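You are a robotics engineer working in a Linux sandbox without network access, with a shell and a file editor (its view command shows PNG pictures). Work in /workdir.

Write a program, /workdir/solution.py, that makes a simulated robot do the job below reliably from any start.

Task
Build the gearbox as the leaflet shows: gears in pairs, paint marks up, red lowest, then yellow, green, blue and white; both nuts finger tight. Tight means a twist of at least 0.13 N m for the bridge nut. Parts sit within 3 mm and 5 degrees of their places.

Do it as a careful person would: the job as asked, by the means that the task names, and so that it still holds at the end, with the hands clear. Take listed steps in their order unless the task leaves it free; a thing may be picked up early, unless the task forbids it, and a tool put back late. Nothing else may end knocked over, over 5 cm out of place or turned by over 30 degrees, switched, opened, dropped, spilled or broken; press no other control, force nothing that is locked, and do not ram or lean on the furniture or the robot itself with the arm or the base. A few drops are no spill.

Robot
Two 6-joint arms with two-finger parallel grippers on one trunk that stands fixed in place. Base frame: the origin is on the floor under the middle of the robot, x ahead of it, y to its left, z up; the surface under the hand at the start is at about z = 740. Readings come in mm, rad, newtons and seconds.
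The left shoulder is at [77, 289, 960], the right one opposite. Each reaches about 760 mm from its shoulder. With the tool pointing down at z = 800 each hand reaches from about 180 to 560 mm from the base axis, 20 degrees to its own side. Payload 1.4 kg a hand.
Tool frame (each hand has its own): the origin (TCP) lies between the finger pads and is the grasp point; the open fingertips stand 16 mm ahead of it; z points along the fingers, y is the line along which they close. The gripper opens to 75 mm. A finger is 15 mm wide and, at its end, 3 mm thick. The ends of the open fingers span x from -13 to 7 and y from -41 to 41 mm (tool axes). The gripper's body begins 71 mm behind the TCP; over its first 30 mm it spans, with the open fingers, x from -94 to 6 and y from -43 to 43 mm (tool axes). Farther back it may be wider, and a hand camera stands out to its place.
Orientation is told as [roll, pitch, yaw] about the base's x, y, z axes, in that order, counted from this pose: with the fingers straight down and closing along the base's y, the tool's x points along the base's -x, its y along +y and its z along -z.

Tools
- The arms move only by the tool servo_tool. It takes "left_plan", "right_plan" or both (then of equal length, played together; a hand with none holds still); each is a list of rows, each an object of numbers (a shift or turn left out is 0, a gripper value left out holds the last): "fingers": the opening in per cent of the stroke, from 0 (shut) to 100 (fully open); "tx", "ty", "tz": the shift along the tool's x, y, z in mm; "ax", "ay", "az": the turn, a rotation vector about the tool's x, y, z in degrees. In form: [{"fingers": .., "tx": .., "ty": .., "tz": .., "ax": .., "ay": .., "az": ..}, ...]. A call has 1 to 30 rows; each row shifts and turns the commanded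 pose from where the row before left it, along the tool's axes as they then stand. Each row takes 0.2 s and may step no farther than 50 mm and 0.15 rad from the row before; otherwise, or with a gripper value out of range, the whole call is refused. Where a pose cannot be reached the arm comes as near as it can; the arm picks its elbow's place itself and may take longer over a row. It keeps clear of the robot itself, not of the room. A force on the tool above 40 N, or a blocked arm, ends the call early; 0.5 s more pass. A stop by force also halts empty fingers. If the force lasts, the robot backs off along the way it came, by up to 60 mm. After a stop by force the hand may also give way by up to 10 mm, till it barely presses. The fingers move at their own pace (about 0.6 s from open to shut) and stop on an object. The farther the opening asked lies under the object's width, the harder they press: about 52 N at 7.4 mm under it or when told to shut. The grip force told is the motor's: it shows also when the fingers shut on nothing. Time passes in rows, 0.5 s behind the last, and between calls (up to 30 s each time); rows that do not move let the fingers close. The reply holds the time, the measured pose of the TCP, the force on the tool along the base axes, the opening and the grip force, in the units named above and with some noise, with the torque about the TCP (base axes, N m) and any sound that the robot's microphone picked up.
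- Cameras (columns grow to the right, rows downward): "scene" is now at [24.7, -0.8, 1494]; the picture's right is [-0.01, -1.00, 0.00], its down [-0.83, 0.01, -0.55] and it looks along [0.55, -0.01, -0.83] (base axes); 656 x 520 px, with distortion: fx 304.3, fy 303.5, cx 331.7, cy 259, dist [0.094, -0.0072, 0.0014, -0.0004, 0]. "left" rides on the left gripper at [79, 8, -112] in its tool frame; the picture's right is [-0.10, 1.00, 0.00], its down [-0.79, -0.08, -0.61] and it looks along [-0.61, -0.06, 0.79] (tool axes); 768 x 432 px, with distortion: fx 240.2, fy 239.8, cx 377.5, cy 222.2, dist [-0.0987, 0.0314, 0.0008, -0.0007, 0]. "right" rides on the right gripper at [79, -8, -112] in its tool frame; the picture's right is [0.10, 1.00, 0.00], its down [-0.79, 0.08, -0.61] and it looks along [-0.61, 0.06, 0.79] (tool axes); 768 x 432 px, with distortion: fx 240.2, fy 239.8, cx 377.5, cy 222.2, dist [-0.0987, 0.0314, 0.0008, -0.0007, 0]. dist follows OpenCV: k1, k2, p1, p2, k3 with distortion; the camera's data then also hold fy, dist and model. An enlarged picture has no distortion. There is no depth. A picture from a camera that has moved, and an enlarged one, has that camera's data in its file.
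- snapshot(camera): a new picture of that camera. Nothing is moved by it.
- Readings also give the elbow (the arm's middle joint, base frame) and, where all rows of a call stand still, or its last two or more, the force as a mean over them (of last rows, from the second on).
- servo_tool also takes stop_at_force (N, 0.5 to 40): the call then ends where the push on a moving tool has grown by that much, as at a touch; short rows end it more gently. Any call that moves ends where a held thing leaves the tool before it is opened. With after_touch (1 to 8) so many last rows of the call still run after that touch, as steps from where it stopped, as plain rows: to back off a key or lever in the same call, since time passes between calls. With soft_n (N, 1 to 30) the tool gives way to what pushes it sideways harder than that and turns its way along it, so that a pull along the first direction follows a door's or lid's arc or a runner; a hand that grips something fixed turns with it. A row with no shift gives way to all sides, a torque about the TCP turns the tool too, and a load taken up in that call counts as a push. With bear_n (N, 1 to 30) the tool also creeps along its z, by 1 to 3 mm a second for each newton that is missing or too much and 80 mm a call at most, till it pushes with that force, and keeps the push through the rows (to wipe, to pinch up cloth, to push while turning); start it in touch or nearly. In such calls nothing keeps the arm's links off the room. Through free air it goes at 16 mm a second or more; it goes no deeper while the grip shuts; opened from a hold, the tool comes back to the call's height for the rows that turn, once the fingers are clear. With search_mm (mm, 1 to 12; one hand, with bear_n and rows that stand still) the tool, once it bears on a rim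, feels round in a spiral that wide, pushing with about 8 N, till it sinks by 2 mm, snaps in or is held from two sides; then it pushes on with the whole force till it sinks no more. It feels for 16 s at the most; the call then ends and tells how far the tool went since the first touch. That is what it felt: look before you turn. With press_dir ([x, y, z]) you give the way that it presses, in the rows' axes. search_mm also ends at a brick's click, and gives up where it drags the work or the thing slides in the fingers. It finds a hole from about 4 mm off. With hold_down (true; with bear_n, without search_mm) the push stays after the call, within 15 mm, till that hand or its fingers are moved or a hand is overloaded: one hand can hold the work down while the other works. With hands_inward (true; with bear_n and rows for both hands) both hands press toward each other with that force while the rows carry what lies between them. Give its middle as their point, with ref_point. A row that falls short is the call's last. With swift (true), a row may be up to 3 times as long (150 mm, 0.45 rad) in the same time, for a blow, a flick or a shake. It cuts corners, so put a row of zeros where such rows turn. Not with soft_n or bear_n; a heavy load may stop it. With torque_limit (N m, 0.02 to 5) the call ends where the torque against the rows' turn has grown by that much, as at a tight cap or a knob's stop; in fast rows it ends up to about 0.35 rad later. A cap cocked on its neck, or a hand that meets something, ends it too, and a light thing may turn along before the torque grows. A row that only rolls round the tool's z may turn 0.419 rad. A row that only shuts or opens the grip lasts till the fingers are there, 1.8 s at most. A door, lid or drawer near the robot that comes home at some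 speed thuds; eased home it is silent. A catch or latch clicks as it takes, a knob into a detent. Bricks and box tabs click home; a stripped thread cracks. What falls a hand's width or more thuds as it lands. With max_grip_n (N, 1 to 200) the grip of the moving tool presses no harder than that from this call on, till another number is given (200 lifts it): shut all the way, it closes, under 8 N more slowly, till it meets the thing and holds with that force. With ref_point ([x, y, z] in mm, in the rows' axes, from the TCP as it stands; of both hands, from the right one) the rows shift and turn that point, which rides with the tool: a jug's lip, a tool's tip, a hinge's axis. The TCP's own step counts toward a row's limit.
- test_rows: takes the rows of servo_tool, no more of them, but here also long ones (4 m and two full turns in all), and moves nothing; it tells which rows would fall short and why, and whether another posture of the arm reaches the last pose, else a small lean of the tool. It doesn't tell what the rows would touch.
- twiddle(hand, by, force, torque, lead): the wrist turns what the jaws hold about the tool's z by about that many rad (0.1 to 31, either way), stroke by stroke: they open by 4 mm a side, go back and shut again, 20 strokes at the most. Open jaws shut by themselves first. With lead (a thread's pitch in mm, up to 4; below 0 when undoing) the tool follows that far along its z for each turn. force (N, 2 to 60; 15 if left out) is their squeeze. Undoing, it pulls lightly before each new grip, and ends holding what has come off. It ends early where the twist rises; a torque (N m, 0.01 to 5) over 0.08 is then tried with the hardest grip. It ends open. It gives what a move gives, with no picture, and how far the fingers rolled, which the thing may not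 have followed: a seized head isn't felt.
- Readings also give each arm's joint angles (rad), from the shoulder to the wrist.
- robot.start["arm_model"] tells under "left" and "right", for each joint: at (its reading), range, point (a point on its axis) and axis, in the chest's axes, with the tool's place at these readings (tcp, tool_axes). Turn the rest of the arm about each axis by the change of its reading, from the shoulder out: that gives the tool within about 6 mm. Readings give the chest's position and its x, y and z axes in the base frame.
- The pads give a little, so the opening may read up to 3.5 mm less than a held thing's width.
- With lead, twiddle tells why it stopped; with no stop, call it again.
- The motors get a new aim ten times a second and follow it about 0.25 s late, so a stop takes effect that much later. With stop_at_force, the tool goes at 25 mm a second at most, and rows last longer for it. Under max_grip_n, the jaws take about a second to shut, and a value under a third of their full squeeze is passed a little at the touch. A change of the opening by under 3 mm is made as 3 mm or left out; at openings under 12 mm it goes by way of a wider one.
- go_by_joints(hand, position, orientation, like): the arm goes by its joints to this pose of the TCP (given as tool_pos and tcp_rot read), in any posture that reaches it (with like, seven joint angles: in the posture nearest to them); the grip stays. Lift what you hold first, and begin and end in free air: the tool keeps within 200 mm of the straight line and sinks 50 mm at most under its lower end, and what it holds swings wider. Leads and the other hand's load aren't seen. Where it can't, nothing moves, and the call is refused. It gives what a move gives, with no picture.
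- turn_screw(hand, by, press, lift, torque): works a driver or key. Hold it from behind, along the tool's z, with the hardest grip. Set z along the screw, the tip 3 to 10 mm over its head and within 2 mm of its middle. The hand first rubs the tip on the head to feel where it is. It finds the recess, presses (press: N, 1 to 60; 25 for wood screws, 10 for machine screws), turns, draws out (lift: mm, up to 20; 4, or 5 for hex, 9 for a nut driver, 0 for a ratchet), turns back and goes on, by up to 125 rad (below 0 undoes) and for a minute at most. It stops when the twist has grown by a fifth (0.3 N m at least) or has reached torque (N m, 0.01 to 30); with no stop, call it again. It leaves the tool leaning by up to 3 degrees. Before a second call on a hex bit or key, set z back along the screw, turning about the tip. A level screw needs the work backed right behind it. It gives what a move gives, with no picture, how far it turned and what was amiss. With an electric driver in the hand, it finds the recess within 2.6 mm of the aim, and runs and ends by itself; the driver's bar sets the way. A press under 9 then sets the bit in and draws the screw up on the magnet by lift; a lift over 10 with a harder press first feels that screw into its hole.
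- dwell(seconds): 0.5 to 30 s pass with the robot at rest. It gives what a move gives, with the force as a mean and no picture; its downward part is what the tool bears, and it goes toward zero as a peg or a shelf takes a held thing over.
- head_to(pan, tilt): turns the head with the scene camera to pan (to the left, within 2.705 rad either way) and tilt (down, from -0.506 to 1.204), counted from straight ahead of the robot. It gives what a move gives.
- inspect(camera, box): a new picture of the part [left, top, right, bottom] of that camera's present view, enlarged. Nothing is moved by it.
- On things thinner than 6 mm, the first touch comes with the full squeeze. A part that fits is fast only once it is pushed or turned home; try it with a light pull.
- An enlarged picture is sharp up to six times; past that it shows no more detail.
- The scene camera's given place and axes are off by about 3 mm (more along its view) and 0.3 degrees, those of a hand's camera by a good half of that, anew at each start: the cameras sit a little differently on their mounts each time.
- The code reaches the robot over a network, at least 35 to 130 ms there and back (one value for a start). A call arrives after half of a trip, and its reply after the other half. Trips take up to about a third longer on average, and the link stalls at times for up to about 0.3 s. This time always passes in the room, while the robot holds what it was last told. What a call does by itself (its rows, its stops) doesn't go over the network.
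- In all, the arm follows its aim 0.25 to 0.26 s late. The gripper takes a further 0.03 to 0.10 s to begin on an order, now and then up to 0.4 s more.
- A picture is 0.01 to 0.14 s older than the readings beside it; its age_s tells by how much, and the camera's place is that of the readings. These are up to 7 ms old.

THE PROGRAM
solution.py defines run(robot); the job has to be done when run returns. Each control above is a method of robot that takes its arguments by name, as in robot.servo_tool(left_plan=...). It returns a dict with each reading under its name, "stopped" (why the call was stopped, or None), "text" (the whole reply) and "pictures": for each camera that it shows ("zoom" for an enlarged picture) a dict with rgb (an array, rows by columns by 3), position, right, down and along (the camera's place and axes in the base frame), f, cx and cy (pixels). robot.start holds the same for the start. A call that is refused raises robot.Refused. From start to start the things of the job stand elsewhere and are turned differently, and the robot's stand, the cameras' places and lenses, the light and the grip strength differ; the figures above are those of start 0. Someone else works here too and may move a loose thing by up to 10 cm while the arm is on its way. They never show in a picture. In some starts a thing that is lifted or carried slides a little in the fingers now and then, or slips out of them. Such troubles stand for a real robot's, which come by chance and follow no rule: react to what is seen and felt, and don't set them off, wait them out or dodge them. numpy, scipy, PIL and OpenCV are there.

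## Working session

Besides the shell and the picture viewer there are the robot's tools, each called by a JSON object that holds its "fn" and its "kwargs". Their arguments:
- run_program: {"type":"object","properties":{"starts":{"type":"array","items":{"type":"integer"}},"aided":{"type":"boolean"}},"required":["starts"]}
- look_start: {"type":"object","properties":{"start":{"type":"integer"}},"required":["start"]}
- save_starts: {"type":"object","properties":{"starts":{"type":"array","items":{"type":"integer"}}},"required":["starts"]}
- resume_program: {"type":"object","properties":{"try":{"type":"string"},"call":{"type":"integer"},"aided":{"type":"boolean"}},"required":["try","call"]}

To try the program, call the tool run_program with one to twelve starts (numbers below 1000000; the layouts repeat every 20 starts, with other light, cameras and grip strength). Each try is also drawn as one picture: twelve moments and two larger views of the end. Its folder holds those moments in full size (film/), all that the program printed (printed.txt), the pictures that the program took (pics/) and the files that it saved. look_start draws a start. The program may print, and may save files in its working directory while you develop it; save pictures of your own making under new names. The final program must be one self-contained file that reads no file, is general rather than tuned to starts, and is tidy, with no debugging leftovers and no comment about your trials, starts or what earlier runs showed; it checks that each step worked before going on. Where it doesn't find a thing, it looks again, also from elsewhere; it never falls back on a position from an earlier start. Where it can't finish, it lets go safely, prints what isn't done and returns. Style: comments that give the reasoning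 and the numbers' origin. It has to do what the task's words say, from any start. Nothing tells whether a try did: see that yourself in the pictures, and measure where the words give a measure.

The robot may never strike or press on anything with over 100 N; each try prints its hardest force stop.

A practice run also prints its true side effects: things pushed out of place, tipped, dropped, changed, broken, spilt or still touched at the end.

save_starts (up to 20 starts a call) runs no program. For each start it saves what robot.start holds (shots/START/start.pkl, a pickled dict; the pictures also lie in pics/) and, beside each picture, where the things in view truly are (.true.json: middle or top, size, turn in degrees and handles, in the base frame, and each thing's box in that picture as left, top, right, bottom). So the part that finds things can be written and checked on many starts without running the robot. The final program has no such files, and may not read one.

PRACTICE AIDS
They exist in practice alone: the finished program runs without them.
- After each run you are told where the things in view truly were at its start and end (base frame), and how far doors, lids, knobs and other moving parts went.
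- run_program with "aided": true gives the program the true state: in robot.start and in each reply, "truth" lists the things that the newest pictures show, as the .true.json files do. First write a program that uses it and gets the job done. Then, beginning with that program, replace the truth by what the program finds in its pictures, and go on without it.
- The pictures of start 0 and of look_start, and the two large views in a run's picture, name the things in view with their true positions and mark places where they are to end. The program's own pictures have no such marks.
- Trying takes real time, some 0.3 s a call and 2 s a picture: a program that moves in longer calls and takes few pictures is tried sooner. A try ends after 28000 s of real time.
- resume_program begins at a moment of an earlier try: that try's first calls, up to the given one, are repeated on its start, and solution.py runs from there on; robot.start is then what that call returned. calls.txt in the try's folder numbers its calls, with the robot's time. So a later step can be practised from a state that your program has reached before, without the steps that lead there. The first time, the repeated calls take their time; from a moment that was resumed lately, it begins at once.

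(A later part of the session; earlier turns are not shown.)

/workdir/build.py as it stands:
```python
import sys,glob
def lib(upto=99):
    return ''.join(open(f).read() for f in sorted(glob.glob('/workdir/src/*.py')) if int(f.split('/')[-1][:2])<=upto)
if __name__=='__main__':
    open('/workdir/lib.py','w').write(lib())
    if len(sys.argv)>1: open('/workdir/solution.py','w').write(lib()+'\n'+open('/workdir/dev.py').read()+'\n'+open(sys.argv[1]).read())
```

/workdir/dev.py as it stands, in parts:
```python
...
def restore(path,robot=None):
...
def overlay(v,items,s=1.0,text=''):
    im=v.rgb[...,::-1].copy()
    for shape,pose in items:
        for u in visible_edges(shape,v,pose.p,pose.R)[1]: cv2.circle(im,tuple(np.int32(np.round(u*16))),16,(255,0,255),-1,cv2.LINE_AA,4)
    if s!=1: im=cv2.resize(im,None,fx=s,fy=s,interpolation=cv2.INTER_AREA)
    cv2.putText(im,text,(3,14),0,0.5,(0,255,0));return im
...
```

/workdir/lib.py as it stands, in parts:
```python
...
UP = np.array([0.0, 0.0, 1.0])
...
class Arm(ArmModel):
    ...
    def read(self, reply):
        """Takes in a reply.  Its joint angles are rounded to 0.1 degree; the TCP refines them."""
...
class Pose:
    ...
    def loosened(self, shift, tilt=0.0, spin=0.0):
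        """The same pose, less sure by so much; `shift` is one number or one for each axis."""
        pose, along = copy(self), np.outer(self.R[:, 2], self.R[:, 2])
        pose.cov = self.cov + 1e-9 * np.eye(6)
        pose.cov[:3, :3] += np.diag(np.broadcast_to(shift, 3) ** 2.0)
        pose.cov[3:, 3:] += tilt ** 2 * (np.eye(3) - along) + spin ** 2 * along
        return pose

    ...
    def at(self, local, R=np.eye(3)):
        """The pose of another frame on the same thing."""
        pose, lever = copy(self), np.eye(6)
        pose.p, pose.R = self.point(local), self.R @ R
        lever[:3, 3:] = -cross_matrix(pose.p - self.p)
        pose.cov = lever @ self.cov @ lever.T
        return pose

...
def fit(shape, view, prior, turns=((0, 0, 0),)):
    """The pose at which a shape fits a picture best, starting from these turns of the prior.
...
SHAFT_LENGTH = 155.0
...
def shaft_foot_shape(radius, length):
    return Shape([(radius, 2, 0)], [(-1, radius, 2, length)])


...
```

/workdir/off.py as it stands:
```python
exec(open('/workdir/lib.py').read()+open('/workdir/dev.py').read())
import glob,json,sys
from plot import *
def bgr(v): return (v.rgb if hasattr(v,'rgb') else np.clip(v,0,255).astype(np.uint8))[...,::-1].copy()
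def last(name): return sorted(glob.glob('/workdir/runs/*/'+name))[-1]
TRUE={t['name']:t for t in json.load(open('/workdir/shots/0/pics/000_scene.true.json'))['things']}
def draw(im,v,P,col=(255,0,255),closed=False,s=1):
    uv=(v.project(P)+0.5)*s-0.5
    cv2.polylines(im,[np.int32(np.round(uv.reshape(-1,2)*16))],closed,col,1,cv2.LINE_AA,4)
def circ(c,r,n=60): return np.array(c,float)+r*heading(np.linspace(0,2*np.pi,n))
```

```bash
cd /workdir && cat src/40_fitting.py src/27_motion.py
```

```text
# ------------------------------------------------------------------------------------------------
# Finding a thing of known shape in a picture, by laying its edges on the picture's edges.
# ------------------------------------------------------------------------------------------------
def line_rows(a, b, m, n):
    count = int(2.5 * np.sqrt(norm(b - a)))
    rows = np.tile([a, unit(b - a), 0 * a, m, n], (count, 1, 1))
    rows[:, 0] += (np.arange(count)[:, None] + 0.5) / count * (b - a)
    return rows


class Shape:
    """The edges of a thing in its own frame: z up its axis, from the middle of its top face.

    rims:   (radius, z, face, y): circles; face is +1 or -1 where the plain top face lies outside
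            or inside the circle, else 0.
    tubes:  (inner radius, outer radius, low z, high z): they give silhouettes and hide edges.
    lines:  (start, end, normal of one face, normal of the other): straight edges.
    period: the turn about z after which it looks the same; 0 for a round thing.
    """

    def __init__(self, rims=(), tubes=(), lines=(), silhouettes=True, period=0.0):
        self.rims, self.tubes, self.silhouettes, self.period = rims, tubes, silhouettes, period
        # A row for each point: its place, tangent, way into the top face, and its faces' normals.
        rows = [np.zeros((0, 5, 3)), *(line_rows(*line) for line in lines)]
        for radius, z, face, *y in rims:
            out = heading(np.linspace(0, 2 * np.pi, int(30 + 2 * radius), endpoint=False))
            rows.append(np.stack([vec(0, sum(y), z) + radius * out, np.cross(UP, out), face * out, 0 * out, 0 * out], 1))
        self.rows = np.vstack(rows)

    def round_part(self):
        """The edges that stay where they are as the thing turns about its z."""
        return Shape([rim for rim in self.rims if not any(rim[3:])], self.tubes, (), self.silhouettes)

    def edges(self, eye):
        """Points on the edges seen from `eye`, their tangents, and the way into the top face."""
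        rows = [self.rows[np.einsum("nij,nj->ni", self.rows[:, 3:], eye - self.rows[:, 0]).max(1) >= 0]]
        for _, radius, low, high in self.tubes if self.silhouettes else ():
            graze = np.arccos(min(radius / norm(eye[:2]), 1))
            for out in heading(np.arctan2(eye[1], eye[0]) + vec(-graze, graze)):
                rows.append(line_rows(radius * out + low * UP, radius * out + high * UP, out, out))
        rows = np.vstack(rows)
        return rows[~self.hides(rows[:, 0], eye), :3].transpose(1, 0, 2)

    def hides(self, points, eye, margin=-0.35):
        """Whether the ray from each point to the eye passes through one of the tubes."""
        ray, hidden = eye - points, np.zeros(len(points), bool)
        nearest = -np.sum(points[:, :2] * ray[:, :2], 1) / np.sum(ray[:, :2] ** 2, 1)
        for inner, outer, low, high in self.tubes:
            t = (vec(low - margin, high + margin)[:, None] - points[:, 2]) / ray[:, 2]
            t = np.clip(np.sort(t, 0), 0, 1)
            t = np.vstack([t, np.clip(nearest, *t)])
            radii = np.linalg.norm(points[:, :2] + t[..., None] * ray[:, :2], axis=2)
            hidden |= (t[1] > t[0]) & (radii.min(0) < outer + margin) & (radii.max(0) > inner - margin)
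        return hidden

    def corners(self, margin):
        """The corners of a box round the edges."""
        points = np.vstack([self.edges(vec(1e-3, 0, 1e3))[0], self.edges(vec(1e3, 0, 1e2))[0]])
        return np.array(list(product(*zip(points.min(0) - margin, points.max(0) + margin))))


def in_fingers(local, gap, margin):
    """Whether points (tool axes) lie in a finger: 3 mm thick and 12 mm wide at its end, from where
    it thickens by a third of its length and widens at 45 degrees on the side away from the camera."""
    x, y, back = local[..., 0], np.abs(local[..., 1]) - gap / 2, 16 - local[..., 2]
    return ((back > -margin) & (x < 7 + margin) & (x > -5 - back - margin)
            & (y > -margin) & (y < 4 + back / 3 + margin))


def behind_hand(view, points):
    """Which points are hidden in a hand camera's picture by the fingers or by what they hold."""
    if view.hand is None:
        return np.zeros(len(points), bool)
    p, R, gap, held = view.hand
    rays = points[:, None] + np.linspace(0.01, 0.9, 60)[:, None] * (view.pos - points)[:, None]
    hidden = in_fingers((rays - p) @ R, gap, 0.5).any(1)
    if held is not None:
        pose = held.pose.moved(p, R)
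        for y, radius, low, high in held.part.blocks:
            block, middle = Shape(tubes=[(-1, radius, low, high)]), pose.point((0, y, 0))
            hidden |= block.hides((points - middle) @ pose.R, (view.pos - middle) @ pose.R, margin=1.0)
    return hidden


class Pose:
    """Where a thing is: position and axes, with the covariance of their shift and turn."""

    def __init__(self, p, R=np.eye(3), shift=0.0, tilt=0.0, spin=0.0):
        self.p, self.R, self.cov, self.support = np.array(p, float), R, np.zeros((6, 6)), 0.0
        self.cov = self.loosened(shift, tilt, spin).cov

    def loosened(self, shift, tilt=0.0, spin=0.0):
        """The same pose, less sure by so much; `shift` is one number or one for each axis."""
        pose, along = copy(self), np.outer(self.R[:, 2], self.R[:, 2])
        pose.cov = self.cov + 1e-9 * np.eye(6)
        pose.cov[:3, :3] += np.diag(np.broadcast_to(shift, 3) ** 2.0)
        pose.cov[3:, 3:] += tilt ** 2 * (np.eye(3) - along) + spin ** 2 * along
        return pose

    def moved(self, p, R):
        """This pose, told in a frame that lies at p with the axes R, in the outer frame."""
        pose, both = copy(self), np.kron(np.eye(2), R)
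        pose.p, pose.R, pose.cov = p + R @ self.p, R @ self.R, both @ self.cov @ both.T
        return pose

    def at(self, local, R=np.eye(3)):
        """The pose of another frame on the same thing."""
        pose, lever = copy(self), np.eye(6)
        pose.p, pose.R = self.point(local), self.R @ R
        lever[:3, 3:] = -cross_matrix(pose.p - self.p)
        pose.cov = lever @ self.cov @ lever.T
        return pose

    def seen_from(self, p, R):
        return self.moved(-R.T @ p, R.T)

    def point(self, local):
        return self.p + np.asarray(local, float) @ self.R.T

    @property
    def axis(self):
        return self.R[:, 2]


def visible_edges(shape, view, p, R):
    """A shape's edges in a picture: the points, their pixels, the edges' normals in the picture,
    and which of them bound the top face (their normals point away from it)."""
    points, tangents, inward = (x @ R.T for x in shape.edges((view.pos - p) @ R))
    points = points + p
    pixels = view.project(points)
    normals = unit((view.project(points + 0.01 * tangents) - pixels)[:, ::-1] * [1, -1])
    facing = np.sum((view.project(points + 0.01 * inward) - pixels) * normals, 1)
    normals[facing > 0] *= -1
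    seen = view.inside(pixels, 4) & ~behind_hand(view, points)
    return points[seen], pixels[seen], normals[seen], inward.any(1)[seen]


@lru_cache(maxsize=4)
def gradients(view, blur):
    image = cv2.GaussianBlur(view.image, (0, 0), blur)
    return [cv2.Sobel(image, cv2.CV_32F, *order, scale=0.125) for order in ((1, 0), (0, 1))]


@lru_cache(maxsize=8)
def edge_field(view, blur):
    """The direction of the edge at each pixel as a doubled angle, of length 1 where it is clear."""
    gx, gy = gradients(view, max(0.6 * blur, 0.8))
    xx, yy, xy = (np.sum(a * b, 2) for a, b in ((gx, gx), (gy, gy), (gx, gy)))
    field = np.dstack([xx - yy, 2 * xy]) / (xx + yy + (8 / (blur + 1.5)) ** 2)[..., None]
    return cv2.GaussianBlur(field, (0, 0), 0.5 * blur)


def edge_scores(shape, view, p, R, shifts, blur, spins=None):
    """How well a shape's edges run along the picture's when it is shifted so from p, and turned by
    these small rotation vectors."""
    points, _, normals, _ = visible_edges(shape, view, p, R)
    if len(points) < 12:
        return np.full(shifts.shape[:-1], -1.0)
    some = np.linspace(0, len(points) - 1, min(len(points), 100)).astype(int)
    doubled = np.c_[normals[:, 0] ** 2 - normals[:, 1] ** 2, 2 * normals.prod(1)][some]
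    moved = points[some] + shifts[..., None, :]
    if spins is not None:
        moved += (points[some] - points.mean(0)) @ cross_matrix(-spins)
    return np.sum(sample(edge_field(view, round(blur, 1)), view.project(moved)) * doubled, -1).mean(-1)


def peaks(score, count):
    """The flat indices of the highest local maxima of a map."""
    index = np.flatnonzero((score == cv2.dilate(score, np.ones((3, 3)))) & (score > -0.5))
    return index[np.argsort(-score.flat[index])][:count]


def rough_places(shape, view, prior, R, count):
    """The best few positions on a grid over all that the prior allows (three deviations): across
    the picture, and in as many layers of depth as make a difference to the thing's size in it."""
    cov, ray = prior.cov[:3, :3], prior.p - view.pos
    J = (view.project(prior.p + 0.01 * np.eye(3)) - view.project(prior.p)).T / 0.01
    spread = J @ cov @ J.T + 1e-3 * np.eye(2)
    step = max(0.6 * view.scale(prior.p), 1.0, np.linalg.det(spread) ** 0.25 / 12)
    reach = np.ceil(np.minimum(3 * np.sqrt(np.diag(spread)) / step, 60)).astype(int)
    grid = step * np.stack(np.mgrid[-reach[0]:reach[0] + 1, -reach[1]:reach[1] + 1], -1)
    pull = grid @ np.linalg.inv(spread)
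    deep = (ray @ np.linalg.solve(cov, ray)) ** -0.5         # as a share of the distance
    pixels = visible_edges(shape, view, prior.p, R)[1]
    layers = min(int(2 * deep * np.abs(pixels - view.project(prior.p)).max(initial=0) / step), 6)
    depths = np.arange(-layers, layers + 1)[:, None, None] * 3 / (layers + 0.5)
    shifts = (pull @ J @ cov + ray) * (1 + deep * depths[..., None]) - ray
    score = (np.array([edge_scores(shape, view, prior.p, R, layer, step) for layer in shifts])
             - 0.004 * (np.sum(pull * grid, -1) + depths ** 2))
    shifts = np.take_along_axis(shifts, score.argmax(0)[None, :, :, None], 0)
    return prior.p + shifts.reshape(-1, 3)[peaks(score.max(0), count)]


def nearest_edges(view, pixels, normals, on_face, reach):
    """How far along its normal each point finds an edge, and how clear that edge is (0 to 1)."""
    steps = np.linspace(-2, 2, 25) * reach
    where = pixels[:, None] + steps[:, None] * normals[:, None]
    gx, gy = (sample(slope, where) for slope in gradients(view, 1.0))
    nx, ny = normals.T[:, :, None, None]
    across, along = (np.sum(g ** 2, 2) for g in (gx * nx + gy * ny, gx * ny - gy * nx))
    strength = np.sqrt(np.maximum(across - 3 * along, 0))
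    before, here, after = strength[:, :-2], strength[:, 1:-1], strength[:, 2:]
    clear = (here >= before) * (here > after) * here ** 2 / (here ** 2 + 1.5 ** 2)
    if on_face.any():
        # Of the two edges of a chamfer, the one counts that has the top face's colour behind it.
        behind = view.sample(where[on_face, 1:-1] - 2.2 * normals[on_face, None])
        face = np.median(behind[:, 5:10].reshape(-1, 3), 0)
        unlike = np.linalg.norm(behind - face, axis=2) / (12 + 0.12 * norm(face))
        clear[on_face] *= 0.25 + 0.75 / (1 + unlike ** 2)
    best = np.argmax(clear * here ** 0.3 * np.exp(-0.5 * (steps[1:-1] / reach) ** 2), 1)
    before, here, after, clear = (x[np.arange(len(best)), best] for x in (before, here, after, clear))
    between = 0.5 * (after - before) / np.maximum(2 * here - before - after, 1e-6)
    return steps[1:-1][best] + np.clip(between, -1, 1) * (steps[1] - steps[0]), clear


def refined(shape, view, prior, p, R):
    """Gauss-Newton steps that lay the edges on ever nearer edges of the picture."""
    pose, sureness = copy(prior), np.linalg.inv(prior.cov)
    for reach in (1.0, 0.8, 0.6, 0.5, 0.4, 0.3, 0.3, 0.3):       # mm
        points, pixels, normals, on_face = visible_edges(shape, view, p, R)
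        if len(points) < 12:
            return prior
        reach = max(reach * view.scale(p), 0.9 + reach)
        miss, clear = nearest_edges(view, pixels, normals, on_face, reach)
        weight = clear / (1 + (2 * miss / reach) ** 2) ** 2
        by_shift = np.einsum("nkj,nj->nk", view.project(points[:, None] + 0.01 * np.eye(3))
                             - pixels[:, None], normals) / 0.01
        J = np.hstack([by_shift, np.cross(points - p, by_shift)])
        # Neighbouring points err alike, so they are counted as ten, each good to 0.6 px.
        JT = J.T * weight * 10 / len(points) / 0.6 ** 2
        pose.cov = np.linalg.inv(JT @ J + sureness)
        step = pose.cov @ (JT @ miss - sureness @ np.r_[p - prior.p, turn_of(R @ prior.R.T)])
        p, R = p + step[:3], turn(step[3:]) @ R
    pose.p, pose.R = p, R
    pose.support = np.sum(clear * (np.abs(miss) < 0.6 * reach)) / (len(points) + 10)
    return pose


def fit(shape, view, prior, turns=((0, 0, 0),)):
    """The pose at which a shape fits a picture best, starting from these turns of the prior.
    Its `support` is the share of its edges that the picture shows."""
    # Distance is told by apparent size, which blur and chamfers falsify by some tenths of a per
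    # cent; the fit takes that as extra freedom, and what it used of it is taken out afterwards.
    ray, loose = np.r_[prior.p - view.pos, 0, 0, 0], copy(prior)
    loose.cov, loose.support = prior.cov + np.outer(ray, ray) * 0.004 ** 2, 0.0
    starts = [(p, R) for R in (turn(rotvec) @ prior.R for rotvec in turns)
              for p in rough_places(shape, view, loose, R, 3 if len(turns) < 3 else 1)]
    pose = max([loose] + [refined(shape, view, loose, p, R) for p, R in starts],
               key=lambda pose: pose.support)
    gain = prior.cov @ np.linalg.inv(loose.cov)
    step = gain @ np.r_[pose.p - prior.p, turn_of(pose.R @ prior.R.T)]
    pose.p, pose.R = prior.p + step[:3], turn(step[3:]) @ prior.R
    pose.cov = prior.cov - gain @ prior.cov + gain @ pose.cov @ gain.T
    return pose

# ------------------------------------------------------------------------------------------------
# Moving an arm to true poses.
# ------------------------------------------------------------------------------------------------
# How far each motor's aim must lead for the joint to slip, from hysteresis loops of small steps.
STICTION = vec(0.0035, 0.010, 0.006, 0.005, 0.004, 0.004)
SOFTNESS = 1 / vec(80, 80, 80, 9, 9, 10)     # rad that a motor yields per N m, from weighed loads
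PARK = vec(270, 450, 1000)      # of the left hand: out of the scene camera's view of the mat
ELBOW_OUT = vec(0.3, 0.6, 1.2, 1.0, 1.57, 0.0)      # an ordinary working posture, to solve from


def eased(count):
    """Fractions of a way for so many rows, gentle at both ends."""
    t = np.arange(1, count + 1) / count
    return t if count < 4 else (t + t * t * (3 - 2 * t) * 2) / 3


def paced(first, aims):
    """The aims with more put between them, so that none of the four joints that carry the hand turns
    fast, least of all near the end, where the soft arm would swing on."""
    path = np.array([first, *aims])
    steps = np.abs(np.diff(path[:, :4], axis=0)).max(1)
    counts = (steps / np.minimum(0.12, 0.04 + 0.4 * (steps.sum() - steps.cumsum()))).astype(int) + 1
    return [aim for a, b, count in zip(path, path[1:], counts) for aim in np.linspace(a, b, count + 1)[1:]]


class Arm(ArmModel):
    def __init__(self, robot, name):
        super().__init__(name, robot.start)
        self.robot = robot
        self.side = 1 if name == "left" else -1
        self.parking = PARK * [1, self.side, 1], tool_axes(0, 0.3)
        self.posture = Posture(self.chain.q0)
        self.bias = np.zeros(6)          # added to the motors' aims, against unforeseen shortfalls
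        self.held, self.still = None, False
        self.read(robot.start)
        # The pose that the robot was last sent to, which it does not tell, and the true pose meant.
        self.command, self.goal = self.chain.pose(self.posture.q), (self.p, self.R)

    # -- readings
    def read(self, reply):
        """Takes in a reply.  Its joint angles are rounded to 0.1 degree; the TCP refines them."""
        value = lambda key: np.array(reply[f"{self.name}_{key}"], float)
        q = value("joint angles")[self.chain.moving]
        p, R = self.chain.pose(q)
        told = Rotation.from_euler("xyz", value("tcp_rot")).as_matrix() @ TOOL_DOWN
        weight = np.r_[[1 / 0.05] * 3, [1 / 6e-4] * 9]
        J = np.vstack([self.chain.jacobian(q), np.eye(6)])
        miss = np.r_[value("tool_pos") - p, turn_of(told @ R.T), np.zeros(6)]
        self.moved_to(q + np.linalg.lstsq(weight[:, None] * J, weight * miss, rcond=None)[0])
        self.gap, self.force = float(value("finger_gap")), value("ft_force")
        self.torque, self.reply = value("torque"), reply

    def moved_to(self, q):
        slack = self.posture.slack - (q[0] - self.posture.q[0]) / max(self.errors[16], 1e-4)
        self.posture = Posture(q, np.clip(slack, -1, 1), self.posture.load)
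        self.p, self.R = self.tool_pose(self.posture)

    def rest(self):
        """Waits till the arm has stopped swinging."""
        for _ in range(6):
            if self.still:
                break
            before = self.p
            self.read(self.robot.dwell(seconds=0.5))
            self.still = norm(self.p - before) < 0.5
            if not self.still: note('still moving', self.p - before)  # DEV

    def look(self, points=None):
        """A picture, free of distortion, of the part of the view that holds these points (or of
        all of it), with the camera where it truly is."""
        self.rest()
        self.lens.pos, self.lens.R = self.camera_pose(self.posture)
        view = View(self.robot.inspect(camera=self.name, box=box_round(self.lens, points))["pictures"]["zoom"])
        view.pos, view.R, view.hand = self.lens.pos, self.lens.R, (self.p, self.R, self.gap, self.held)
        return view

    def sees(self, point):
        """Whether a point lies in the picture of this hand's camera, clear of its rim."""
        self.lens.pos, self.lens.R = self.camera_pose(self.posture)
        return self.lens.inside(self.lens.project(point), 15)

    # -- planning
    def links_for(self, p, R, near=None, bend=0.7):
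        """Link angles for a true pose, or None where a joint comes near its limit or the elbow is
        bent less than `bend`; at 0.7 the arm has 14 mm of reach to spare."""
        q, miss = self.links.solve(p, R, ELBOW_OUT if near is None else near)
        low, high = self.chain.limits.T + self.errors[:6]
        return q if miss < 0.2 and q[2] > bend and np.all((q > low + 0.04) & (q < high - 0.04)) else None

    def ease(self, p, R):
        """How far the joints stay from their limits in a true pose; 0 out of reach."""
        q = self.links_for(p, R)
        return 0.0 if q is None else min(np.abs(q[:, None] - self.chain.limits).min(), q[2] - 0.5)

    def poses_to(self, p, R, step, start=None):
        """Poses along a straight line from the last goal, about `step` apart."""
        p0, R0 = self.goal if start is None else start
        spin = turn_of(R @ R0.T)
        count = max(1, int(np.ceil(max(norm(p - p0) / step, norm(spin) / 0.08))))
        return [(p0 + t * (p - p0), turn(t * spin) @ R0) for t in eased(count)]

    def aims_for(self, poses):
        """Motor aims that bring the tool through these true poses, with friction, play and load
        allowed for.  A joint that need not move is aimed where it is, so that friction holds it."""
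        aims, way, slack, motors = [], np.zeros(6), self.posture.slack, self.posture.q
        links = passed = motors + self.deviation(self.posture)
        for p, R in poses:
            links = self.links.solve(p, R, links)[0]
            moves = np.abs(links - passed) > 6e-4
            way, passed = np.where(moves, np.sign(links - passed), way), np.where(moves, links, passed)
            slack = -way[0] if way[0] else slack
            motors = links - self.deviation(Posture(motors, slack, self.posture.load))
            burden = self.chain.gravity(motors, self.posture.load) - self.chain.gravity(motors)
            aims.append(motors + way * STICTION - burden * SOFTNESS + self.bias)
        self.goal, self.expected = poses[-1], motors
        return paced(self.posture.q, aims)

    def rows_for(self, aims, opening=None):
        """servo_tool rows that take the command through these motor aims.  The robot rounds a row to
        0.1 mm and 0.01 degrees, so each row makes up for the rounding of the one before."""
        rows, (p, R) = [], self.command
        for to, axes in map(self.chain.pose, aims):
            for left in range(int(max(norm(to - p) / 48, norm(turn_of(R.T @ axes)) / 0.145)) + 1, 0, -1):
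                shift = np.round(R.T @ (to - p) / left, 1)
                spin = np.round(np.degrees(turn_of(R.T @ axes)) / left, 2)
                rows.append(dict(zip(("tx", "ty", "tz", "ax", "ay", "az"), map(float, (*shift, *spin)))))
                p, R = p + R @ shift, R @ turn(np.radians(spin))
        self.command = p, R
        if opening is not None:
            rows[0]["fingers"] = float(np.clip(100 * opening / STROKE, 0, 100))
        return rows

    # -- moving
    def call(self, tool, **arguments):
        """Runs one of the robot's moves.  One that is cut short leaves the command where the arm is."""
        self.still = False
        try:
            self.read(tool(**arguments))
            why = self.reply["stopped"]
        except self.robot.Refused as refusal:
            why = str(refusal)
        if why:
            self.command, self.goal = self.chain.pose(self.posture.q), (self.p, self.R)
            raise Trouble(f"the {self.name} arm was stopped: {why}")

    def play(self, rows, **options):
        for first in range(0, len(rows), 30):
            self.call(self.robot.servo_tool, **{self.name + "_plan": rows[first:first + 30]}, **options)

    def follow(self, poses, opening=None, learn=0.0, **options):
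        """Goes through the poses, and stands for two rows, so that the reading is of an arm at rest.
        In free air, `learn` feeds what it fell short into the bias."""
        self.play(self.rows_for(self.aims_for(poses), opening) + [{"tz": 0.0}] * 2, **options)
        self.bias = np.clip(self.bias + learn * (self.expected - self.posture.q), -0.04, 0.04)

    def go(self, p, R=None, step=25.0, opening=None, learn=0.0):
        self.follow(self.poses_to(p, self.goal[1] if R is None else R, step), opening, learn)

    def settle(self, tolerance):
        """Goes at the last goal again, a few times at most, till the TCP is that near to it."""
        for _ in range(4):
            if norm(self.p - self.goal[0]) < tolerance:
                break
            note('settle', self.p - self.goal[0])  # DEV
            self.go(*self.goal, learn=0.6)

    def set_fingers(self, opening):
        self.play([{"fingers": 100 * min(opening / STROKE, 1.0)}])

    def bearing_of(self, point):
        """The yaw at which the tool faces away from the shoulder at this point."""
        x, y, _ = point - self.links.points[0]
        return np.arctan2(y, x)

    def anchor(self):
        """Goes to the parking pose by the joints, which puts the motors' command at a known place."""
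        (p, R), angles = self.parking, self.reply[f"{self.name}_joint angles"]
        orientation = Rotation.from_matrix(R @ TOOL_DOWN).as_euler("xyz")
        self.call(self.robot.go_by_joints, hand=self.name, position=p.tolist(), orientation=orientation.tolist(),
                  like=list(angles))
        self.command, self.goal, self.bias = (p, R), (self.p, self.R), np.zeros(6)


def box_round(view, points):
    """The box for an enlarged picture that holds these points: sharp up to six times."""
    if points is None:
        return [0, 0, *map(int, view.size)]
    pixels = np.clip(view.project(points).reshape(-1, 2), 0, view.size)
    low, high = pixels.min(0), pixels.max(0)
    half = np.minimum(np.maximum((high - low) / 2, view.size / 12), view.size / 2)
    middle = np.clip((low + high) / 2, half, view.size - half)
    return [int(x) for x in np.r_[middle - half, middle + half]]
```

```bash
cd /workdir && sed -n 78,112p src/45_parts.py; grep -n "" runs/063_start129/log.txt | sed -n 1,75p | cut -c1-170
```

```text
# Top faces as the cameras show them: a colour, and the range of its brightest channel.
TINTS = {"red": ((200, 70, 68), 60, 255), "yellow": ((205, 180, 55), 70, 255),
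         "green": ((55, 150, 85), 50, 255), "blue": ((65, 108, 200), 60, 255),
         "white": ((210, 210, 210), 125, 255), "black": ((40, 40, 44), 0, 95),
         "brass": ((170, 135, 55), 40, 255), "steel": ((150, 150, 155), 40, 255)}


class Part:
    """A part of the kit.  `height` is that of its top face when it stands on the mat; the fingers
    take it by `width`, down to `depth` under that face; its tint shows on a circle of radius
    `mark`; `blocks` are cylinders (y, radius, low z, high z) that hold it; `leads` are the points
    of its underside that have to find their way when it is put in place.  `shape` has the edges
    that show from above, `whole` those that show from any side."""

    def __init__(self, kind, name, shape, height, width, depth, tint, mark, blocks,
                 bore=0.0, mass=0.0, teeth=0, whole=None):
        self.kind, self.name, self.shape, self.whole = kind, name, shape, whole or shape
        self.height, self.width, self.depth = height, width, depth
        self.tint, self.mark = tint, mark * heading(np.arange(12) * np.pi / 6)
        self.blocks, self.bore, self.mass, self.teeth = np.array(blocks, float), bore, mass, teeth
        self.leads, self.middle = -height * UP[None], vec(0, self.blocks[:, 0].mean(), 0)
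        self.centre = self.middle - height / 2 * UP
        self.span = max(height / 2, np.ptp(self.blocks[:, 0]) / 2 + self.blocks[0, 1])     # from that centre
        self.pose, self.placed = None, False
        self.first_seen = self.last_seen = None

    def belongs(self, onto, station, level, seated=None):
        """Tells its place in the gearbox: on which other part, at which y of the base, with its top
        at which height, and the edges that it shows there."""
        self.onto, self.station, self.level, self.seated = onto, station, level, seated or self.shape
        return self

    def stands(self):
        """Whether it stands upright on the mat, as far as a picture can tell."""
1:== 0 thin shaft 1
2:checkpoint cp1
3:gone thin shaft
4:gone thick shaft
5:gone thin collar
6:gone thick collar
7:gone red bright gear
8:gone red dark gear
9:gone yellow bright gear
10:gone yellow dark gear
11:gone green bright gear
12:gone green dark gear
13:gone blue bright gear
14:gone blue dark gear
15:gone white bright gear
16:gone white dark gear
17:gone thin sleeve
18:gone thick sleeve
19:gone bridge
20:gone nut by the thin shaft
21:gone nut by the thick shaft
22:there  adrift
23:base found [469.88 -56.83 782.02] 0.10047264804195391
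24:level [-0.07 -1.29 -0.32] [[-0.08  0.12  0.25 -0.24 -0.2   0.01  0.05  0.28  0.08 -0.27]
25: [ 0.03  0.01 -0.43  0.35 -0.21  0.07  0.02  0.12 -0.03  0.07]
26: [ 0.11  0.07  0.04  0.34 -0.13 -0.06 -0.04 -0.29  0.03 -0.07]]
27:there 0.63 0.64 0.81 0.71 0.79 0.73 0.62 0.71 0.55 0.74 0.54 0.67 0.57 0.61 0.69 0.87 0.78 0.76 0.84 0.63 0.65 
28:plan left 7.5 lean 0.45 yaws [-0.15 -0.63]
29:  obs 1 0.72 [584.19 222.26 908.45] d [-0.38 -0.1   1.42] [ 0.17  0.02 -0.  ] t 174
30:   like thin shaft 0.72
31:   at err [ 0.19 -0.31 -0.55] rot [-0.04  0.08 -0.04] F [ 3.3 -0.3  2.8] gap 33.0
32:  obs 2 0.46 [586.15 221.31 959.1 ] d [-0.03 -0.55 -0.06] [ 0.09 -0.97  0.  ] t 182
33:  obs 3 0.85 [589.75 221.69 804.16] d [0.96 0.12 0.05] [ 0.13 -1.34 -0.  ] t 182
34:  obs 4 0.56 [587.16 221.13 959.08] d [ 0.9  -0.72 -0.07] [-0.76 -5.19 -0.01] t 182
35:  obs 5 0.51 [607.1  217.13 804.74] d [ 5.92 -1.95  0.01] [-1.39 -6.97 -0.06] t 182
36:held thin shaft [-1.66 -0.65  1.5 ] [ 0.39 -6.28 -0.13] gap 16.3
37:  obs 6 0.61 [469.99   4.92 782.11] d [ 0.21 -0.25  0.11] [-0.   -0.01  0.  ] t 188
38:   like thin bearing 0.61
39:  obs 7 0.52 [471.24   4.48 976.98] d [-0.08 -0.19 -0.01] [  0.02   0.59 -27.54] t 188
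40:  obs 8 0.48 [468.48   6.26 822.05] d [-1.24  1.34  0.06] [  0.39   1.12 -27.56] t 188
41:held thin shaft [ 0.04 -0.21 -0.05] [-0.05  1.74  0.03] gap 16.3
42:line_up 1.2 at 5
43:   lower err [-1.16  0.69 12.9 ] rot [-0.4  -0.45  0.21] F [ 5.3 -3.5  3.3] gap 16.3
44:  obs 9 0.51 [469.38   6.13 978.8 ] d [0.16 0.02 0.05] [ -0.3   -0.31 -27.92] t 204
45:  obs 10 0.49 [470.17   5.07 823.78] d [ 0.19 -0.08 -0.02] [ -0.29  -0.38 -27.92] t 204
46:held thin shaft [-0.06  0.01  0.08] [ 0.06 -0.03 -0.02] gap 16.3
47:  obs 11 0.63 [470.07   5.89 782.13] d [0.09 0.97 0.13] [-0.   -0.02  0.  ] t 206
48:   like thin bearing 0.62
49:  obs 12 0.54 [469.25   5.78 979.1 ] d [ 0.06 -0.    0.  ] [ -0.39  -0.5  -27.74] t 206
50:  obs 13 0.50 [470.42   4.53 824.12] d [0.13 0.08 0.01] [ -0.34  -0.55 -27.74] t 206
51:held thin shaft [-0.04 -0.01  0.01] [-0.01 -0.19  0.  ] gap 16.3
52:line_up 0.4 at 6
53:   lower err [-0.94  0.33 12.97] rot [-0.36 -0.53 -0.02] F [ 4.4 -3.2  3.6] gap 16.3
54:  obs 14 0.53 [469.29   6.31 978.73] d [ 0.12  0.04 -0.  ] [ -0.36  -0.51 -27.98] t 220
55:  obs 15 0.47 [474.64   4.59 823.74] d [ 4.26 -0.46  0.  ] [ -0.14  -2.04 -28.1 ] t 220
56:held thin shaft [-0.09  0.12  0.13] [-0.58 -1.41  0.35] gap 16.3
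57:  obs 16 0.66 [469.97   5.32 782.11] d [-0.11 -0.57  0.11] [-0.   -0.02  0.  ] t 223
58:   like thin bearing 0.66
59:  obs 17 0.50 [469.82   5.95 978.68] d [ 0.07  0.04 -0.01] [  0.62   0.06 -27.86] t 223
60:  obs 18 0.48 [470.71   4.18 823.56] d [ 0.66 -3.42 -0.13] [ -0.53  -0.4  -27.87] t 223
61:held thin shaft [-0.2   0.07  0.23] [ 0.73 -0.05 -0.25] gap 16.3
62:line_up 0.8 at 5
63:   lower err [-1.1   0.7  12.68] rot [-0.37 -0.51 -0.25] F [ 7.6 -5.1  3. ] gap 16.3
64:  obs 19 0.53 [470.36   6.14 978.38] d [-0.01 -0.07 -0.03] [  0.35   0.52 -28.18] t 238
65:  obs 20 0.51 [468.42   8.36 823.45] d [-0.81  0.96  0.06] [  0.62   0.86 -28.2 ] t 238
66:held thin shaft [ 0.08 -0.22 -0.05] [-0.04  1.59  0.05] gap 16.3
67:  obs 21 0.74 [470.9    5.22 782.43] d [ 0.93 -0.1   0.43] [-0.02 -0.01 -0.  ] t 241
68:   like thin bearing 0.73
69:  obs 22 0.52 [469.07   6.69 970.95] d [0.04 0.06 0.03] [  0.38   0.74 -28.11] t 241
70:  obs 23 0.52 [470.55   6.13 815.77] d [ 3.15 -2.02 -0.2 ] [ -0.    -0.48 -28.11] t 241
71:held thin shaft [-0.27  0.03  0.27] [ 0.01 -1.38 -0.01] gap 16.3
72:line_up 0.2 at 11
73:   lower err [ 0.31 -0.4  11.82] rot [-0.45 -0.65  0.06] F [ 5.8 -3.6  4.4] gap 16.3
74:  obs 24 0.49 [472.09   5.52 973.75] d [-0.01  0.02  0.05] [ -0.01   0.47 -28.  ] t 250
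75:  obs 25 0.41 [474.58   6.01 818.71] d [ 3.72  0.2  -0.05] [  0.39  -0.82 -28.1 ] t 250
```

```bash
cd /workdir && cat > t70.py <<'E'
exec(open('off.py').read())
ims=[]
for n in (2,3,4,5,8,10):
    shape,prior,turns,view,pose=restore('runs/063_start129/obs/%03d.pkl'%n)
    im=overlay(view,[(shape,pose)],1,'%d %.2f'%(n,pose.support));print(im.shape)
    ims.append(cv2.resize(im,(640,360)))
cv2.imwrite('m1.png',np.vstack([np.hstack(ims[i:i+2]) for i in (0,2,4)]))
E
python3 build.py e0.py; python3 t70.py
```

```text
(435, 768, 3)
(435, 768, 3)
(435, 768, 3)
(435, 768, 3)
(435, 768, 3)
(435, 768, 3)
```

View /workdir/m1.png

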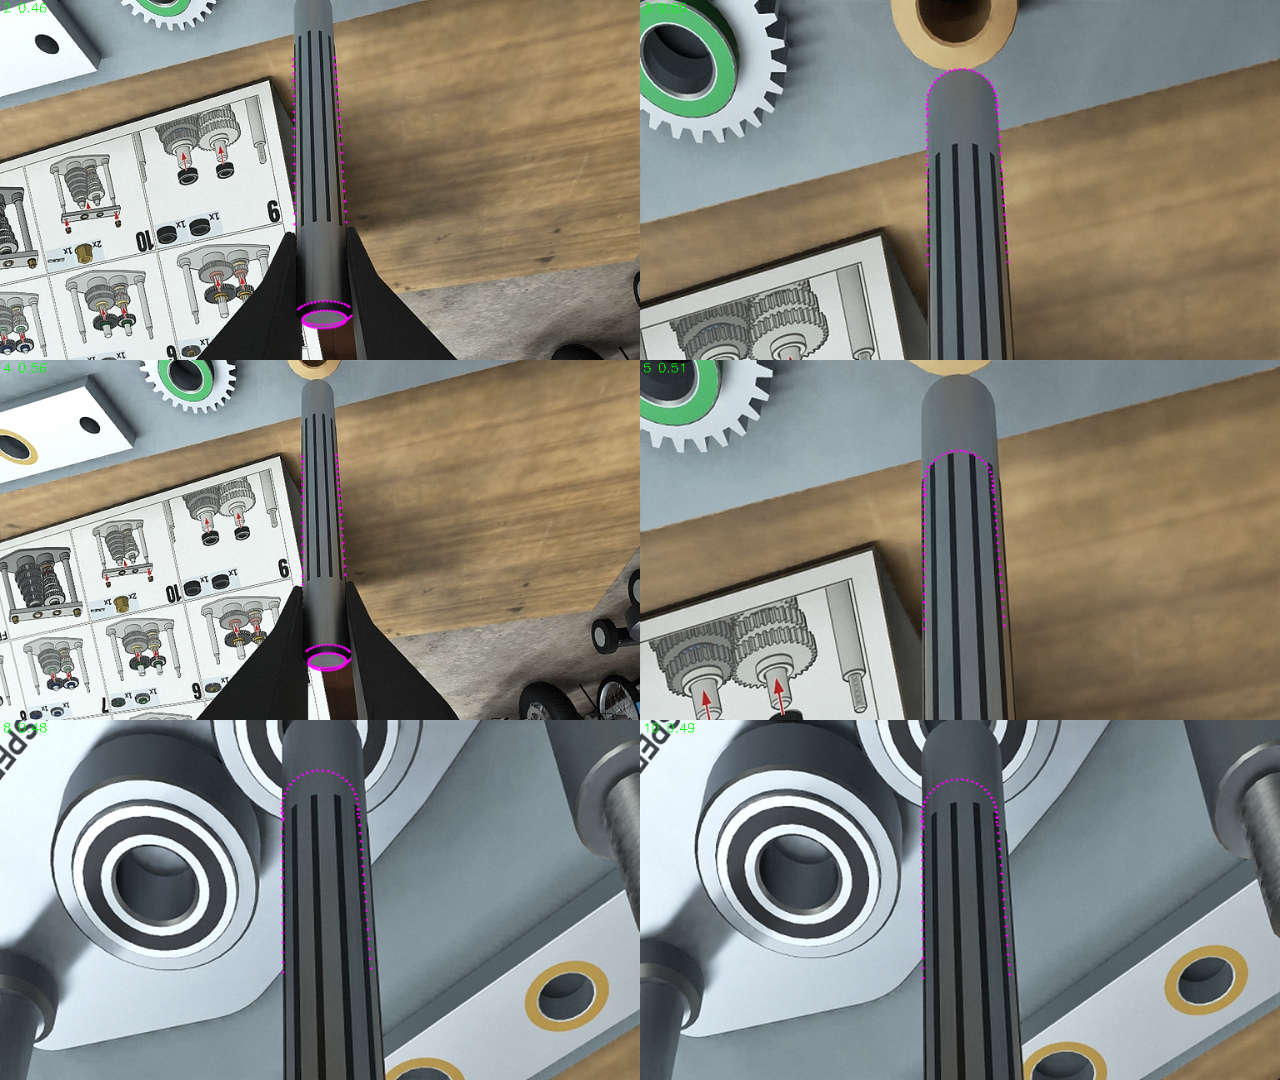

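```bash
cd /workdir && ls runs | tail -30; du -sh runs; df -h . | tail -1; cat > t71.py <<'E'
exec(open('off.py').read())
import re
rows=[]
for d in sorted(glob.glob('runs/0[4-6]*_start*')):
    if not os.path.exists(d+'/obs/003.pkl'): continue
    for f in sorted(glob.glob(d+'/obs/0[0-3]*.pkl')):
        try: shape,prior,turns,view,pose=restore(f)
        except Exception as e: continue
        if len(shape.rims)==1 and shape.rims[0][1]==2:
            r=shape.rims[0][0]
            top=prior.at(SHAFT_LENGTH*UP).loosened(0,0.03).at(-SHAFT_LENGTH*UP)
            out=[]
            for L in (20,35):
                q=fit(shaft_foot_shape(r,L),view,top);out.append((q.support,q.p-pose.p))
            print(f[5:-4],r,'old %.2f'%pose.support,*['| %.2f %s'%o for o in out])
E
python3 t71.py > t71.out; wc -l t71.out; awk 'NR%3==0' t71.out | head -70; grep start129 t71.out
```

```text
054_start73
054_start75
054_start76
054_start77
054_start79
055_start77
056_start77
057_start101
057_start102
057_start103
057_start104
057_start105
057_start106
057_start107
057_start108
057_start109
057_start110
057_start111
057_start113
059_start104
060_start104
061_start104
062_start104
063_start104
063_start122
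063_start127
063_start128
063_start129
063_start130
064_start127
13G	runs
/dev/vda        252G   15G   67G  18% /
109 t71.out
043_start42/obs/009 11.0 old 0.38 | 0.79 [-20.29  -0.62  -2.07] | 0.77 [-20.28  -0.65  -2.09]
047_start42/obs/003 11.0 old 0.68 | 0.82 [ 0.   -0.   -0.01] | 0.77 [ 0.   -0.01 -0.  ]
054_start60/obs/019 8.5 old 0.85 | 0.80 [ 0.01 -0.03 -0.03] | 0.81 [ 0.01 -0.01 -0.02]
054_start60/obs/029 11.0 old 0.64 | 0.63 [ 0.01  0.01 -0.04] | 0.64 [ 0.03  0.01 -0.05]
054_start72/obs/019 8.5 old 0.69 | 0.77 [ 0.02 -0.02 -0.08] | 0.75 [ 0.02 -0.02 -0.06]
054_start72/obs/029 11.0 old 0.71 | 0.71 [ 0.01 -0.02  0.  ] | 0.70 [ 0.01 -0.01 -0.02]
054_start73/obs/026 11.0 old 0.75 | 0.82 [ 0.02 -0.03 -0.04] | 0.80 [ 0.02 -0.02 -0.06]
054_start75/obs/022 8.5 old 0.84 | 0.79 [ 0.02 -0.04 -0.07] | 0.78 [ 0.02 -0.03 -0.06]
054_start75/obs/031 11.0 old 0.68 | 0.75 [ 0.02  0.01 -0.07] | 0.68 [ 0.02  0.01 -0.08]
054_start76/obs/022 8.5 old 0.81 | 0.77 [-0.   -0.04 -0.06] | 0.77 [ 0.01 -0.03 -0.07]
054_start77/obs/019 8.5 old 0.80 | 0.77 [-0.01 -0.07 -0.01] | 0.78 [-0.   -0.03 -0.02]
054_start77/obs/026 8.5 old 0.78 | 0.72 [-0.   -0.04 -0.05] | 0.72 [ 0.01 -0.02 -0.04]
054_start77/obs/035 11.0 old 0.69 | 0.82 [ 0.02 -0.01 -0.07] | 0.77 [ 0.02 -0.   -0.07]
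054_start79/obs/022 8.5 old 0.83 | 0.77 [ 0.   -0.02 -0.04] | 0.81 [-0.   -0.01 -0.02]
057_start101/obs/019 8.5 old 0.85 | 0.80 [ 0.02 -0.02 -0.05] | 0.81 [ 0.01 -0.02 -0.05]
057_start101/obs/029 11.0 old 0.63 | 0.68 [ 0.01  0.04 -0.06] | 0.64 [ 0.02  0.02 -0.06]
057_start103/obs/026 11.0 old 0.68 | 0.81 [ 0.01 -0.01 -0.04] | 0.75 [ 0.01 -0.   -0.03]
057_start104/obs/021 8.5 old 0.82 | 0.75 [ 0.04 -0.05 -0.1 ] | 0.80 [ 0.03 -0.04 -0.07]
057_start104/obs/031 11.0 old 0.75 | 0.64 [ 0.01 -0.01 -0.01] | 0.70 [ 0.02 -0.01 -0.03]
057_start105/obs/026 11.0 old 0.64 | 0.82 [ 0.01 -0.01 -0.05] | 0.77 [ 0.02 -0.01 -0.04]
057_start106/obs/022 8.5 old 0.81 | 0.75 [-0.01 -0.02 -0.04] | 0.80 [ 0.   -0.01 -0.04]
057_start111/obs/019 8.5 old 0.84 | 0.82 [ 0.02 -0.02 -0.03] | 0.84 [ 0.01 -0.01 -0.02]
057_start111/obs/027 8.5 old 0.84 | 0.79 [ 0.   -0.04 -0.07] | 0.81 [ 0.   -0.03 -0.04]
057_start111/obs/036 11.0 old 0.69 | 0.81 [ 0.04 -0.01 -0.12] | 0.71 [ 0.04 -0.01 -0.11]
063_start104/obs/006 8.5 old 0.72 | 0.73 [ 0.02 -0.03 -0.06] | 0.75 [ 0.02 -0.02 -0.05]
063_start104/obs/015 11.0 old 0.61 | 0.82 [ 0.    0.   -0.02] | 0.74 [ 0.   -0.   -0.01]
063_start122/obs/006 8.5 old 0.84 | 0.77 [ 0.   -0.03 -0.04] | 0.78 [ 0.01 -0.02 -0.03]
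063_start127/obs/003 8.5 old 0.82 | 0.77 [ 0.05 -0.   -0.08] | 0.80 [ 0.03 -0.01 -0.06]
063_start127/obs/013 11.0 old 0.58 | 0.70 [ 0.01  0.   -0.05] | 0.65 [ 0.02 -0.01 -0.04]
063_start128/obs/010 11.0 old 0.64 | 0.81 [ 0.01 -0.01 -0.04] | 0.75 [ 0.01 -0.01 -0.04]
063_start129/obs/005 8.5 old 0.51 | 0.79 [-17.19   4.53  -0.85] | 0.78 [-17.26   4.54  -0.7 ]
063_start129/obs/013 8.5 old 0.50 | 0.39 [ 3.36 -3.4  -0.07] | 0.43 [ 4.38 -0.7   0.09]
063_start129/obs/020 8.5 old 0.51 | 0.39 [ 0.25 -0.09  0.07] | 0.43 [-0.03  0.07  0.03]
063_start129/obs/027 8.5 old 0.69 | 0.62 [ 0.13 -0.12 -0.51] | 0.65 [ 0.11 -0.1  -0.41]
063_start129/obs/037 11.0 old 0.67 | 0.80 [ 0.01 -0.01 -0.05] | 0.75 [ 0.01 -0.01 -0.05]
063_start130/obs/010 11.0 old 0.61 | 0.74 [ 0.01 -0.   -0.04] | 0.70 [ 0.01 -0.   -0.05]
063_start129/obs/003 8.5 old 0.85 | 0.80 [ 0.03 -0.01 -0.07] | 0.80 [ 0.02 -0.   -0.04]
063_start129/obs/005 8.5 old 0.51 | 0.79 [-17.19   4.53  -0.85] | 0.78 [-17.26   4.54  -0.7 ]
063_start129/obs/008 8.5 old 0.48 | 0.38 [ 4.73 -1.12  0.01] | 0.44 [ 5.83 -5.76 -0.2 ]
063_start129/obs/010 8.5 old 0.49 | 0.42 [ 4.74 -1.15  0.14] | 0.51 [-0.02  0.06  0.07]
063_start129/obs/013 8.5 old 0.50 | 0.39 [ 3.36 -3.4  -0.07] | 0.43 [ 4.38 -0.7   0.09]
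063_start129/obs/015 8.5 old 0.47 | 0.37 [-0.07 -0.04  0.09] | 0.49 [-0.03 -0.02  0.08]
063_start129/obs/018 8.5 old 0.48 | 0.45 [0.72 1.76 0.24] | 0.43 [-3.74  2.73  0.18]
063_start129/obs/020 8.5 old 0.51 | 0.39 [ 0.25 -0.09  0.07] | 0.43 [-0.03  0.07  0.03]
063_start129/obs/023 8.5 old 0.52 | 0.71 [-12.77  11.77   0.53] | 0.72 [-12.78  11.78   0.58]
063_start129/obs/025 8.5 old 0.41 | 0.47 [ 0.55 -4.38 -0.03] | 0.45 [ 0.66 -4.49 -0.08]
063_start129/obs/027 8.5 old 0.69 | 0.62 [ 0.13 -0.12 -0.51] | 0.65 [ 0.11 -0.1  -0.41]
063_start129/obs/030 8.5 old 0.82 | 0.77 [ 0.03 -0.03 -0.09] | 0.78 [ 0.02 -0.02 -0.06]
063_start129/obs/032 8.5 old 0.80 | 0.73 [ 0.02 -0.03 -0.08] | 0.77 [ 0.01 -0.02 -0.04]
063_start129/obs/037 11.0 old 0.67 | 0.80 [ 0.01 -0.01 -0.05] | 0.75 [ 0.01 -0.01 -0.05]
```

```bash
cd /workdir && cat > t72.py <<'E'
import glob,re,collections
import numpy as np
D=collections.defaultdict(list)
for f in sorted(glob.glob('runs/0[4-6]*_start*/log.txt')):
    L=open(f).read().split('\n')
    for i,l in enumerate(L):
        m=re.match(r'\s+like (.*) ([\d.]+)$',l)
        if m and i+1<len(L) and L[i+1].startswith('seated'):
            s=re.match(r'\s+obs (\d+) ([\d.]+)',L[i-1])
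            if s: D[m[1]].append((float(m[2]),float(s[2]),f[5:-8],s[1]))
for k,v in D.items():
    v.sort();print('%-24s'%k,len(v),'med %.2f'%np.median([x[0] for x in v]),' '.join('%.2f/%.2f(%s:%s)'%x for x in v[:4]))
E
python3 t72.py; grep -n -B3 -A3 "like thin collar 0.[12]\|like thick collar 0.[12]" runs/063_start129/log.txt | cut -c1-150 | head -60
```

```text
thin shaft               25 med 0.74 0.15/0.15(063_start129:34) 0.70/0.70(040_start47:23) 0.71/0.71(054_start72:23) 0.71/0.71(063_start104:12)
thick shaft              27 med 0.75 0.68/0.68(057_start103:30) 0.68/0.71(040_start51:35) 0.70/0.70(063_start130:14) 0.71/0.71(054_start60:35)
thin collar              26 med 0.50 0.25/0.26(063_start128:19) 0.26/0.27(057_start111:47) 0.31/0.32(063_start104:24) 0.33/0.33(057_start103:35)
thick collar             26 med 0.49 0.15/0.15(063_start129:56) 0.26/0.26(057_start103:41) 0.29/0.29(054_start79:40) 0.34/0.35(057_start101:40)
red bright gear          25 med 0.54 0.26/0.33(054_start79:45) 0.28/0.35(040_start49:45) 0.30/0.44(040_start51:53) 0.33/0.37(057_start106:45)
red dark gear            26 med 0.50 0.31/0.34(054_start76:50) 0.32/0.36(057_start104:52) 0.33/0.33(063_start127:34) 0.33/0.40(051_start42:10)
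yellow bright gear       25 med 0.52 0.34/0.38(054_start79:57) 0.36/0.39(054_start77:66) 0.37/0.42(054_start76:55) 0.38/0.41(057_start111:73)
yellow dark gear         25 med 0.59 0.52/0.53(057_start106:62) 0.52/0.54(063_start130:46) 0.52/0.55(054_start76:60) 0.52/0.57(040_start48:64)
green bright gear        25 med 0.52 0.19/0.27(057_start106:68) 0.22/0.33(054_start77:79) 0.23/0.32(040_start49:71) 0.23/0.33(054_start79:72)
green dark gear          25 med 0.67 0.32/0.37(054_start76:70) 0.34/0.37(054_start75:75) 0.35/0.41(057_start104:90) 0.37/0.39(054_start72:74)
blue bright gear         24 med 0.56 0.30/0.42(054_start77:91) 0.30/0.50(040_start48:82) 0.32/0.42(054_start79:84) 0.34/0.41(040_start49:83)
blue dark gear           24 med 0.67 0.60/0.65(057_start104:101) 0.63/0.70(040_start42:86) 0.64/0.69(063_start122:72) 0.65/0.70(054_start60:91)
white bright gear        24 med 0.45 0.26/0.51(040_start47:95) 0.40/0.40(040_start49:97) 0.40/0.40(040_start51:107) 0.41/0.41(057_start106:96)
white dark gear          23 med 0.77 0.73/0.75(040_start48:103) 0.74/0.74(057_start104:115) 0.74/0.76(054_start76:98) 0.75/0.75(040_start42:102)
thin sleeve              24 med 0.46 0.32/0.33(063_start127:118) 0.36/0.36(054_start60:112) 0.36/0.36(063_start130:91) 0.41/0.41(040_start42:107)
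thick sleeve             24 med 0.54 0.40/0.41(057_start104:125) 0.47/0.47(054_start79:117) 0.48/0.49(040_start41:118) 0.50/0.50(054_start60:117)
bridge                   23 med 0.68 0.19/0.19(063_start127:169) 0.63/0.63(063_start122:110) 0.64/0.64(057_start106:125) 0.64/0.64(063_start130:108)
nut by the thin shaft    23 med 0.79 0.73/0.83(063_start127:175) 0.76/0.80(040_start42:132) 0.76/0.80(053_start42:42) 0.77/0.79(040_start48:133)
nut by the thick shaft   23 med 0.79 0.75/0.81(063_start127:203) 0.75/0.82(063_start104:143) 0.76/0.79(057_start106:160) 0.76/0.82(054_start72:167)
161-   lower err [-0.53 -0.27  1.45] rot [-0.01 -0.14  0.07] F [0.6 0.1 1.2] gap 36.4
162-   lower err [ 0.57 -0.67  2.4 ] rot [-0.12 -0.12  0.04] F [ 0.  -0.5  0.1] gap 36.4
163-  obs 55 0.17 [397.86 136.13 789.69] d [-2.63 -1.56 -0.55] [-0.12  0.01 -4.42] t 463
164:   like thick collar 0.17
165-  obs 56 0.15 [394.54 138.42 789.19] d [-5.94  0.73 -1.05] [ 0.09  0.   -4.42] t 465
166:   like thick collar 0.15
167-seated [-5.94  0.73 -1.05] [ 0.09  0.   -4.42]
168-== 4 red bright gear 79
169-checkpoint cp471
```

```bash
cd /workdir && cat > t70.py <<'E'
exec(open('off.py').read())
ims=[]
for r,n in (('063_start128',19),('057_start111',47),('057_start103',41),('057_start106',68),('054_start79',45),('063_start127',118)):
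    shape,prior,turns,view,pose=restore('runs/%s/obs/%03d.pkl'%(r,n))
    im=overlay(view,[(shape,pose)],1,'%d %.2f'%(n,pose.support));print(im.shape)
    ims.append(cv2.resize(im,(640,360)))
cv2.imwrite('m1.png',np.vstack([np.hstack(ims[i:i+2]) for i in (0,2,4)]))
E
python3 t70.py
```

```text
(435, 768, 3)
(435, 768, 3)
(435, 768, 3)
(435, 768, 3)
(435, 768, 3)
(435, 768, 3)
```

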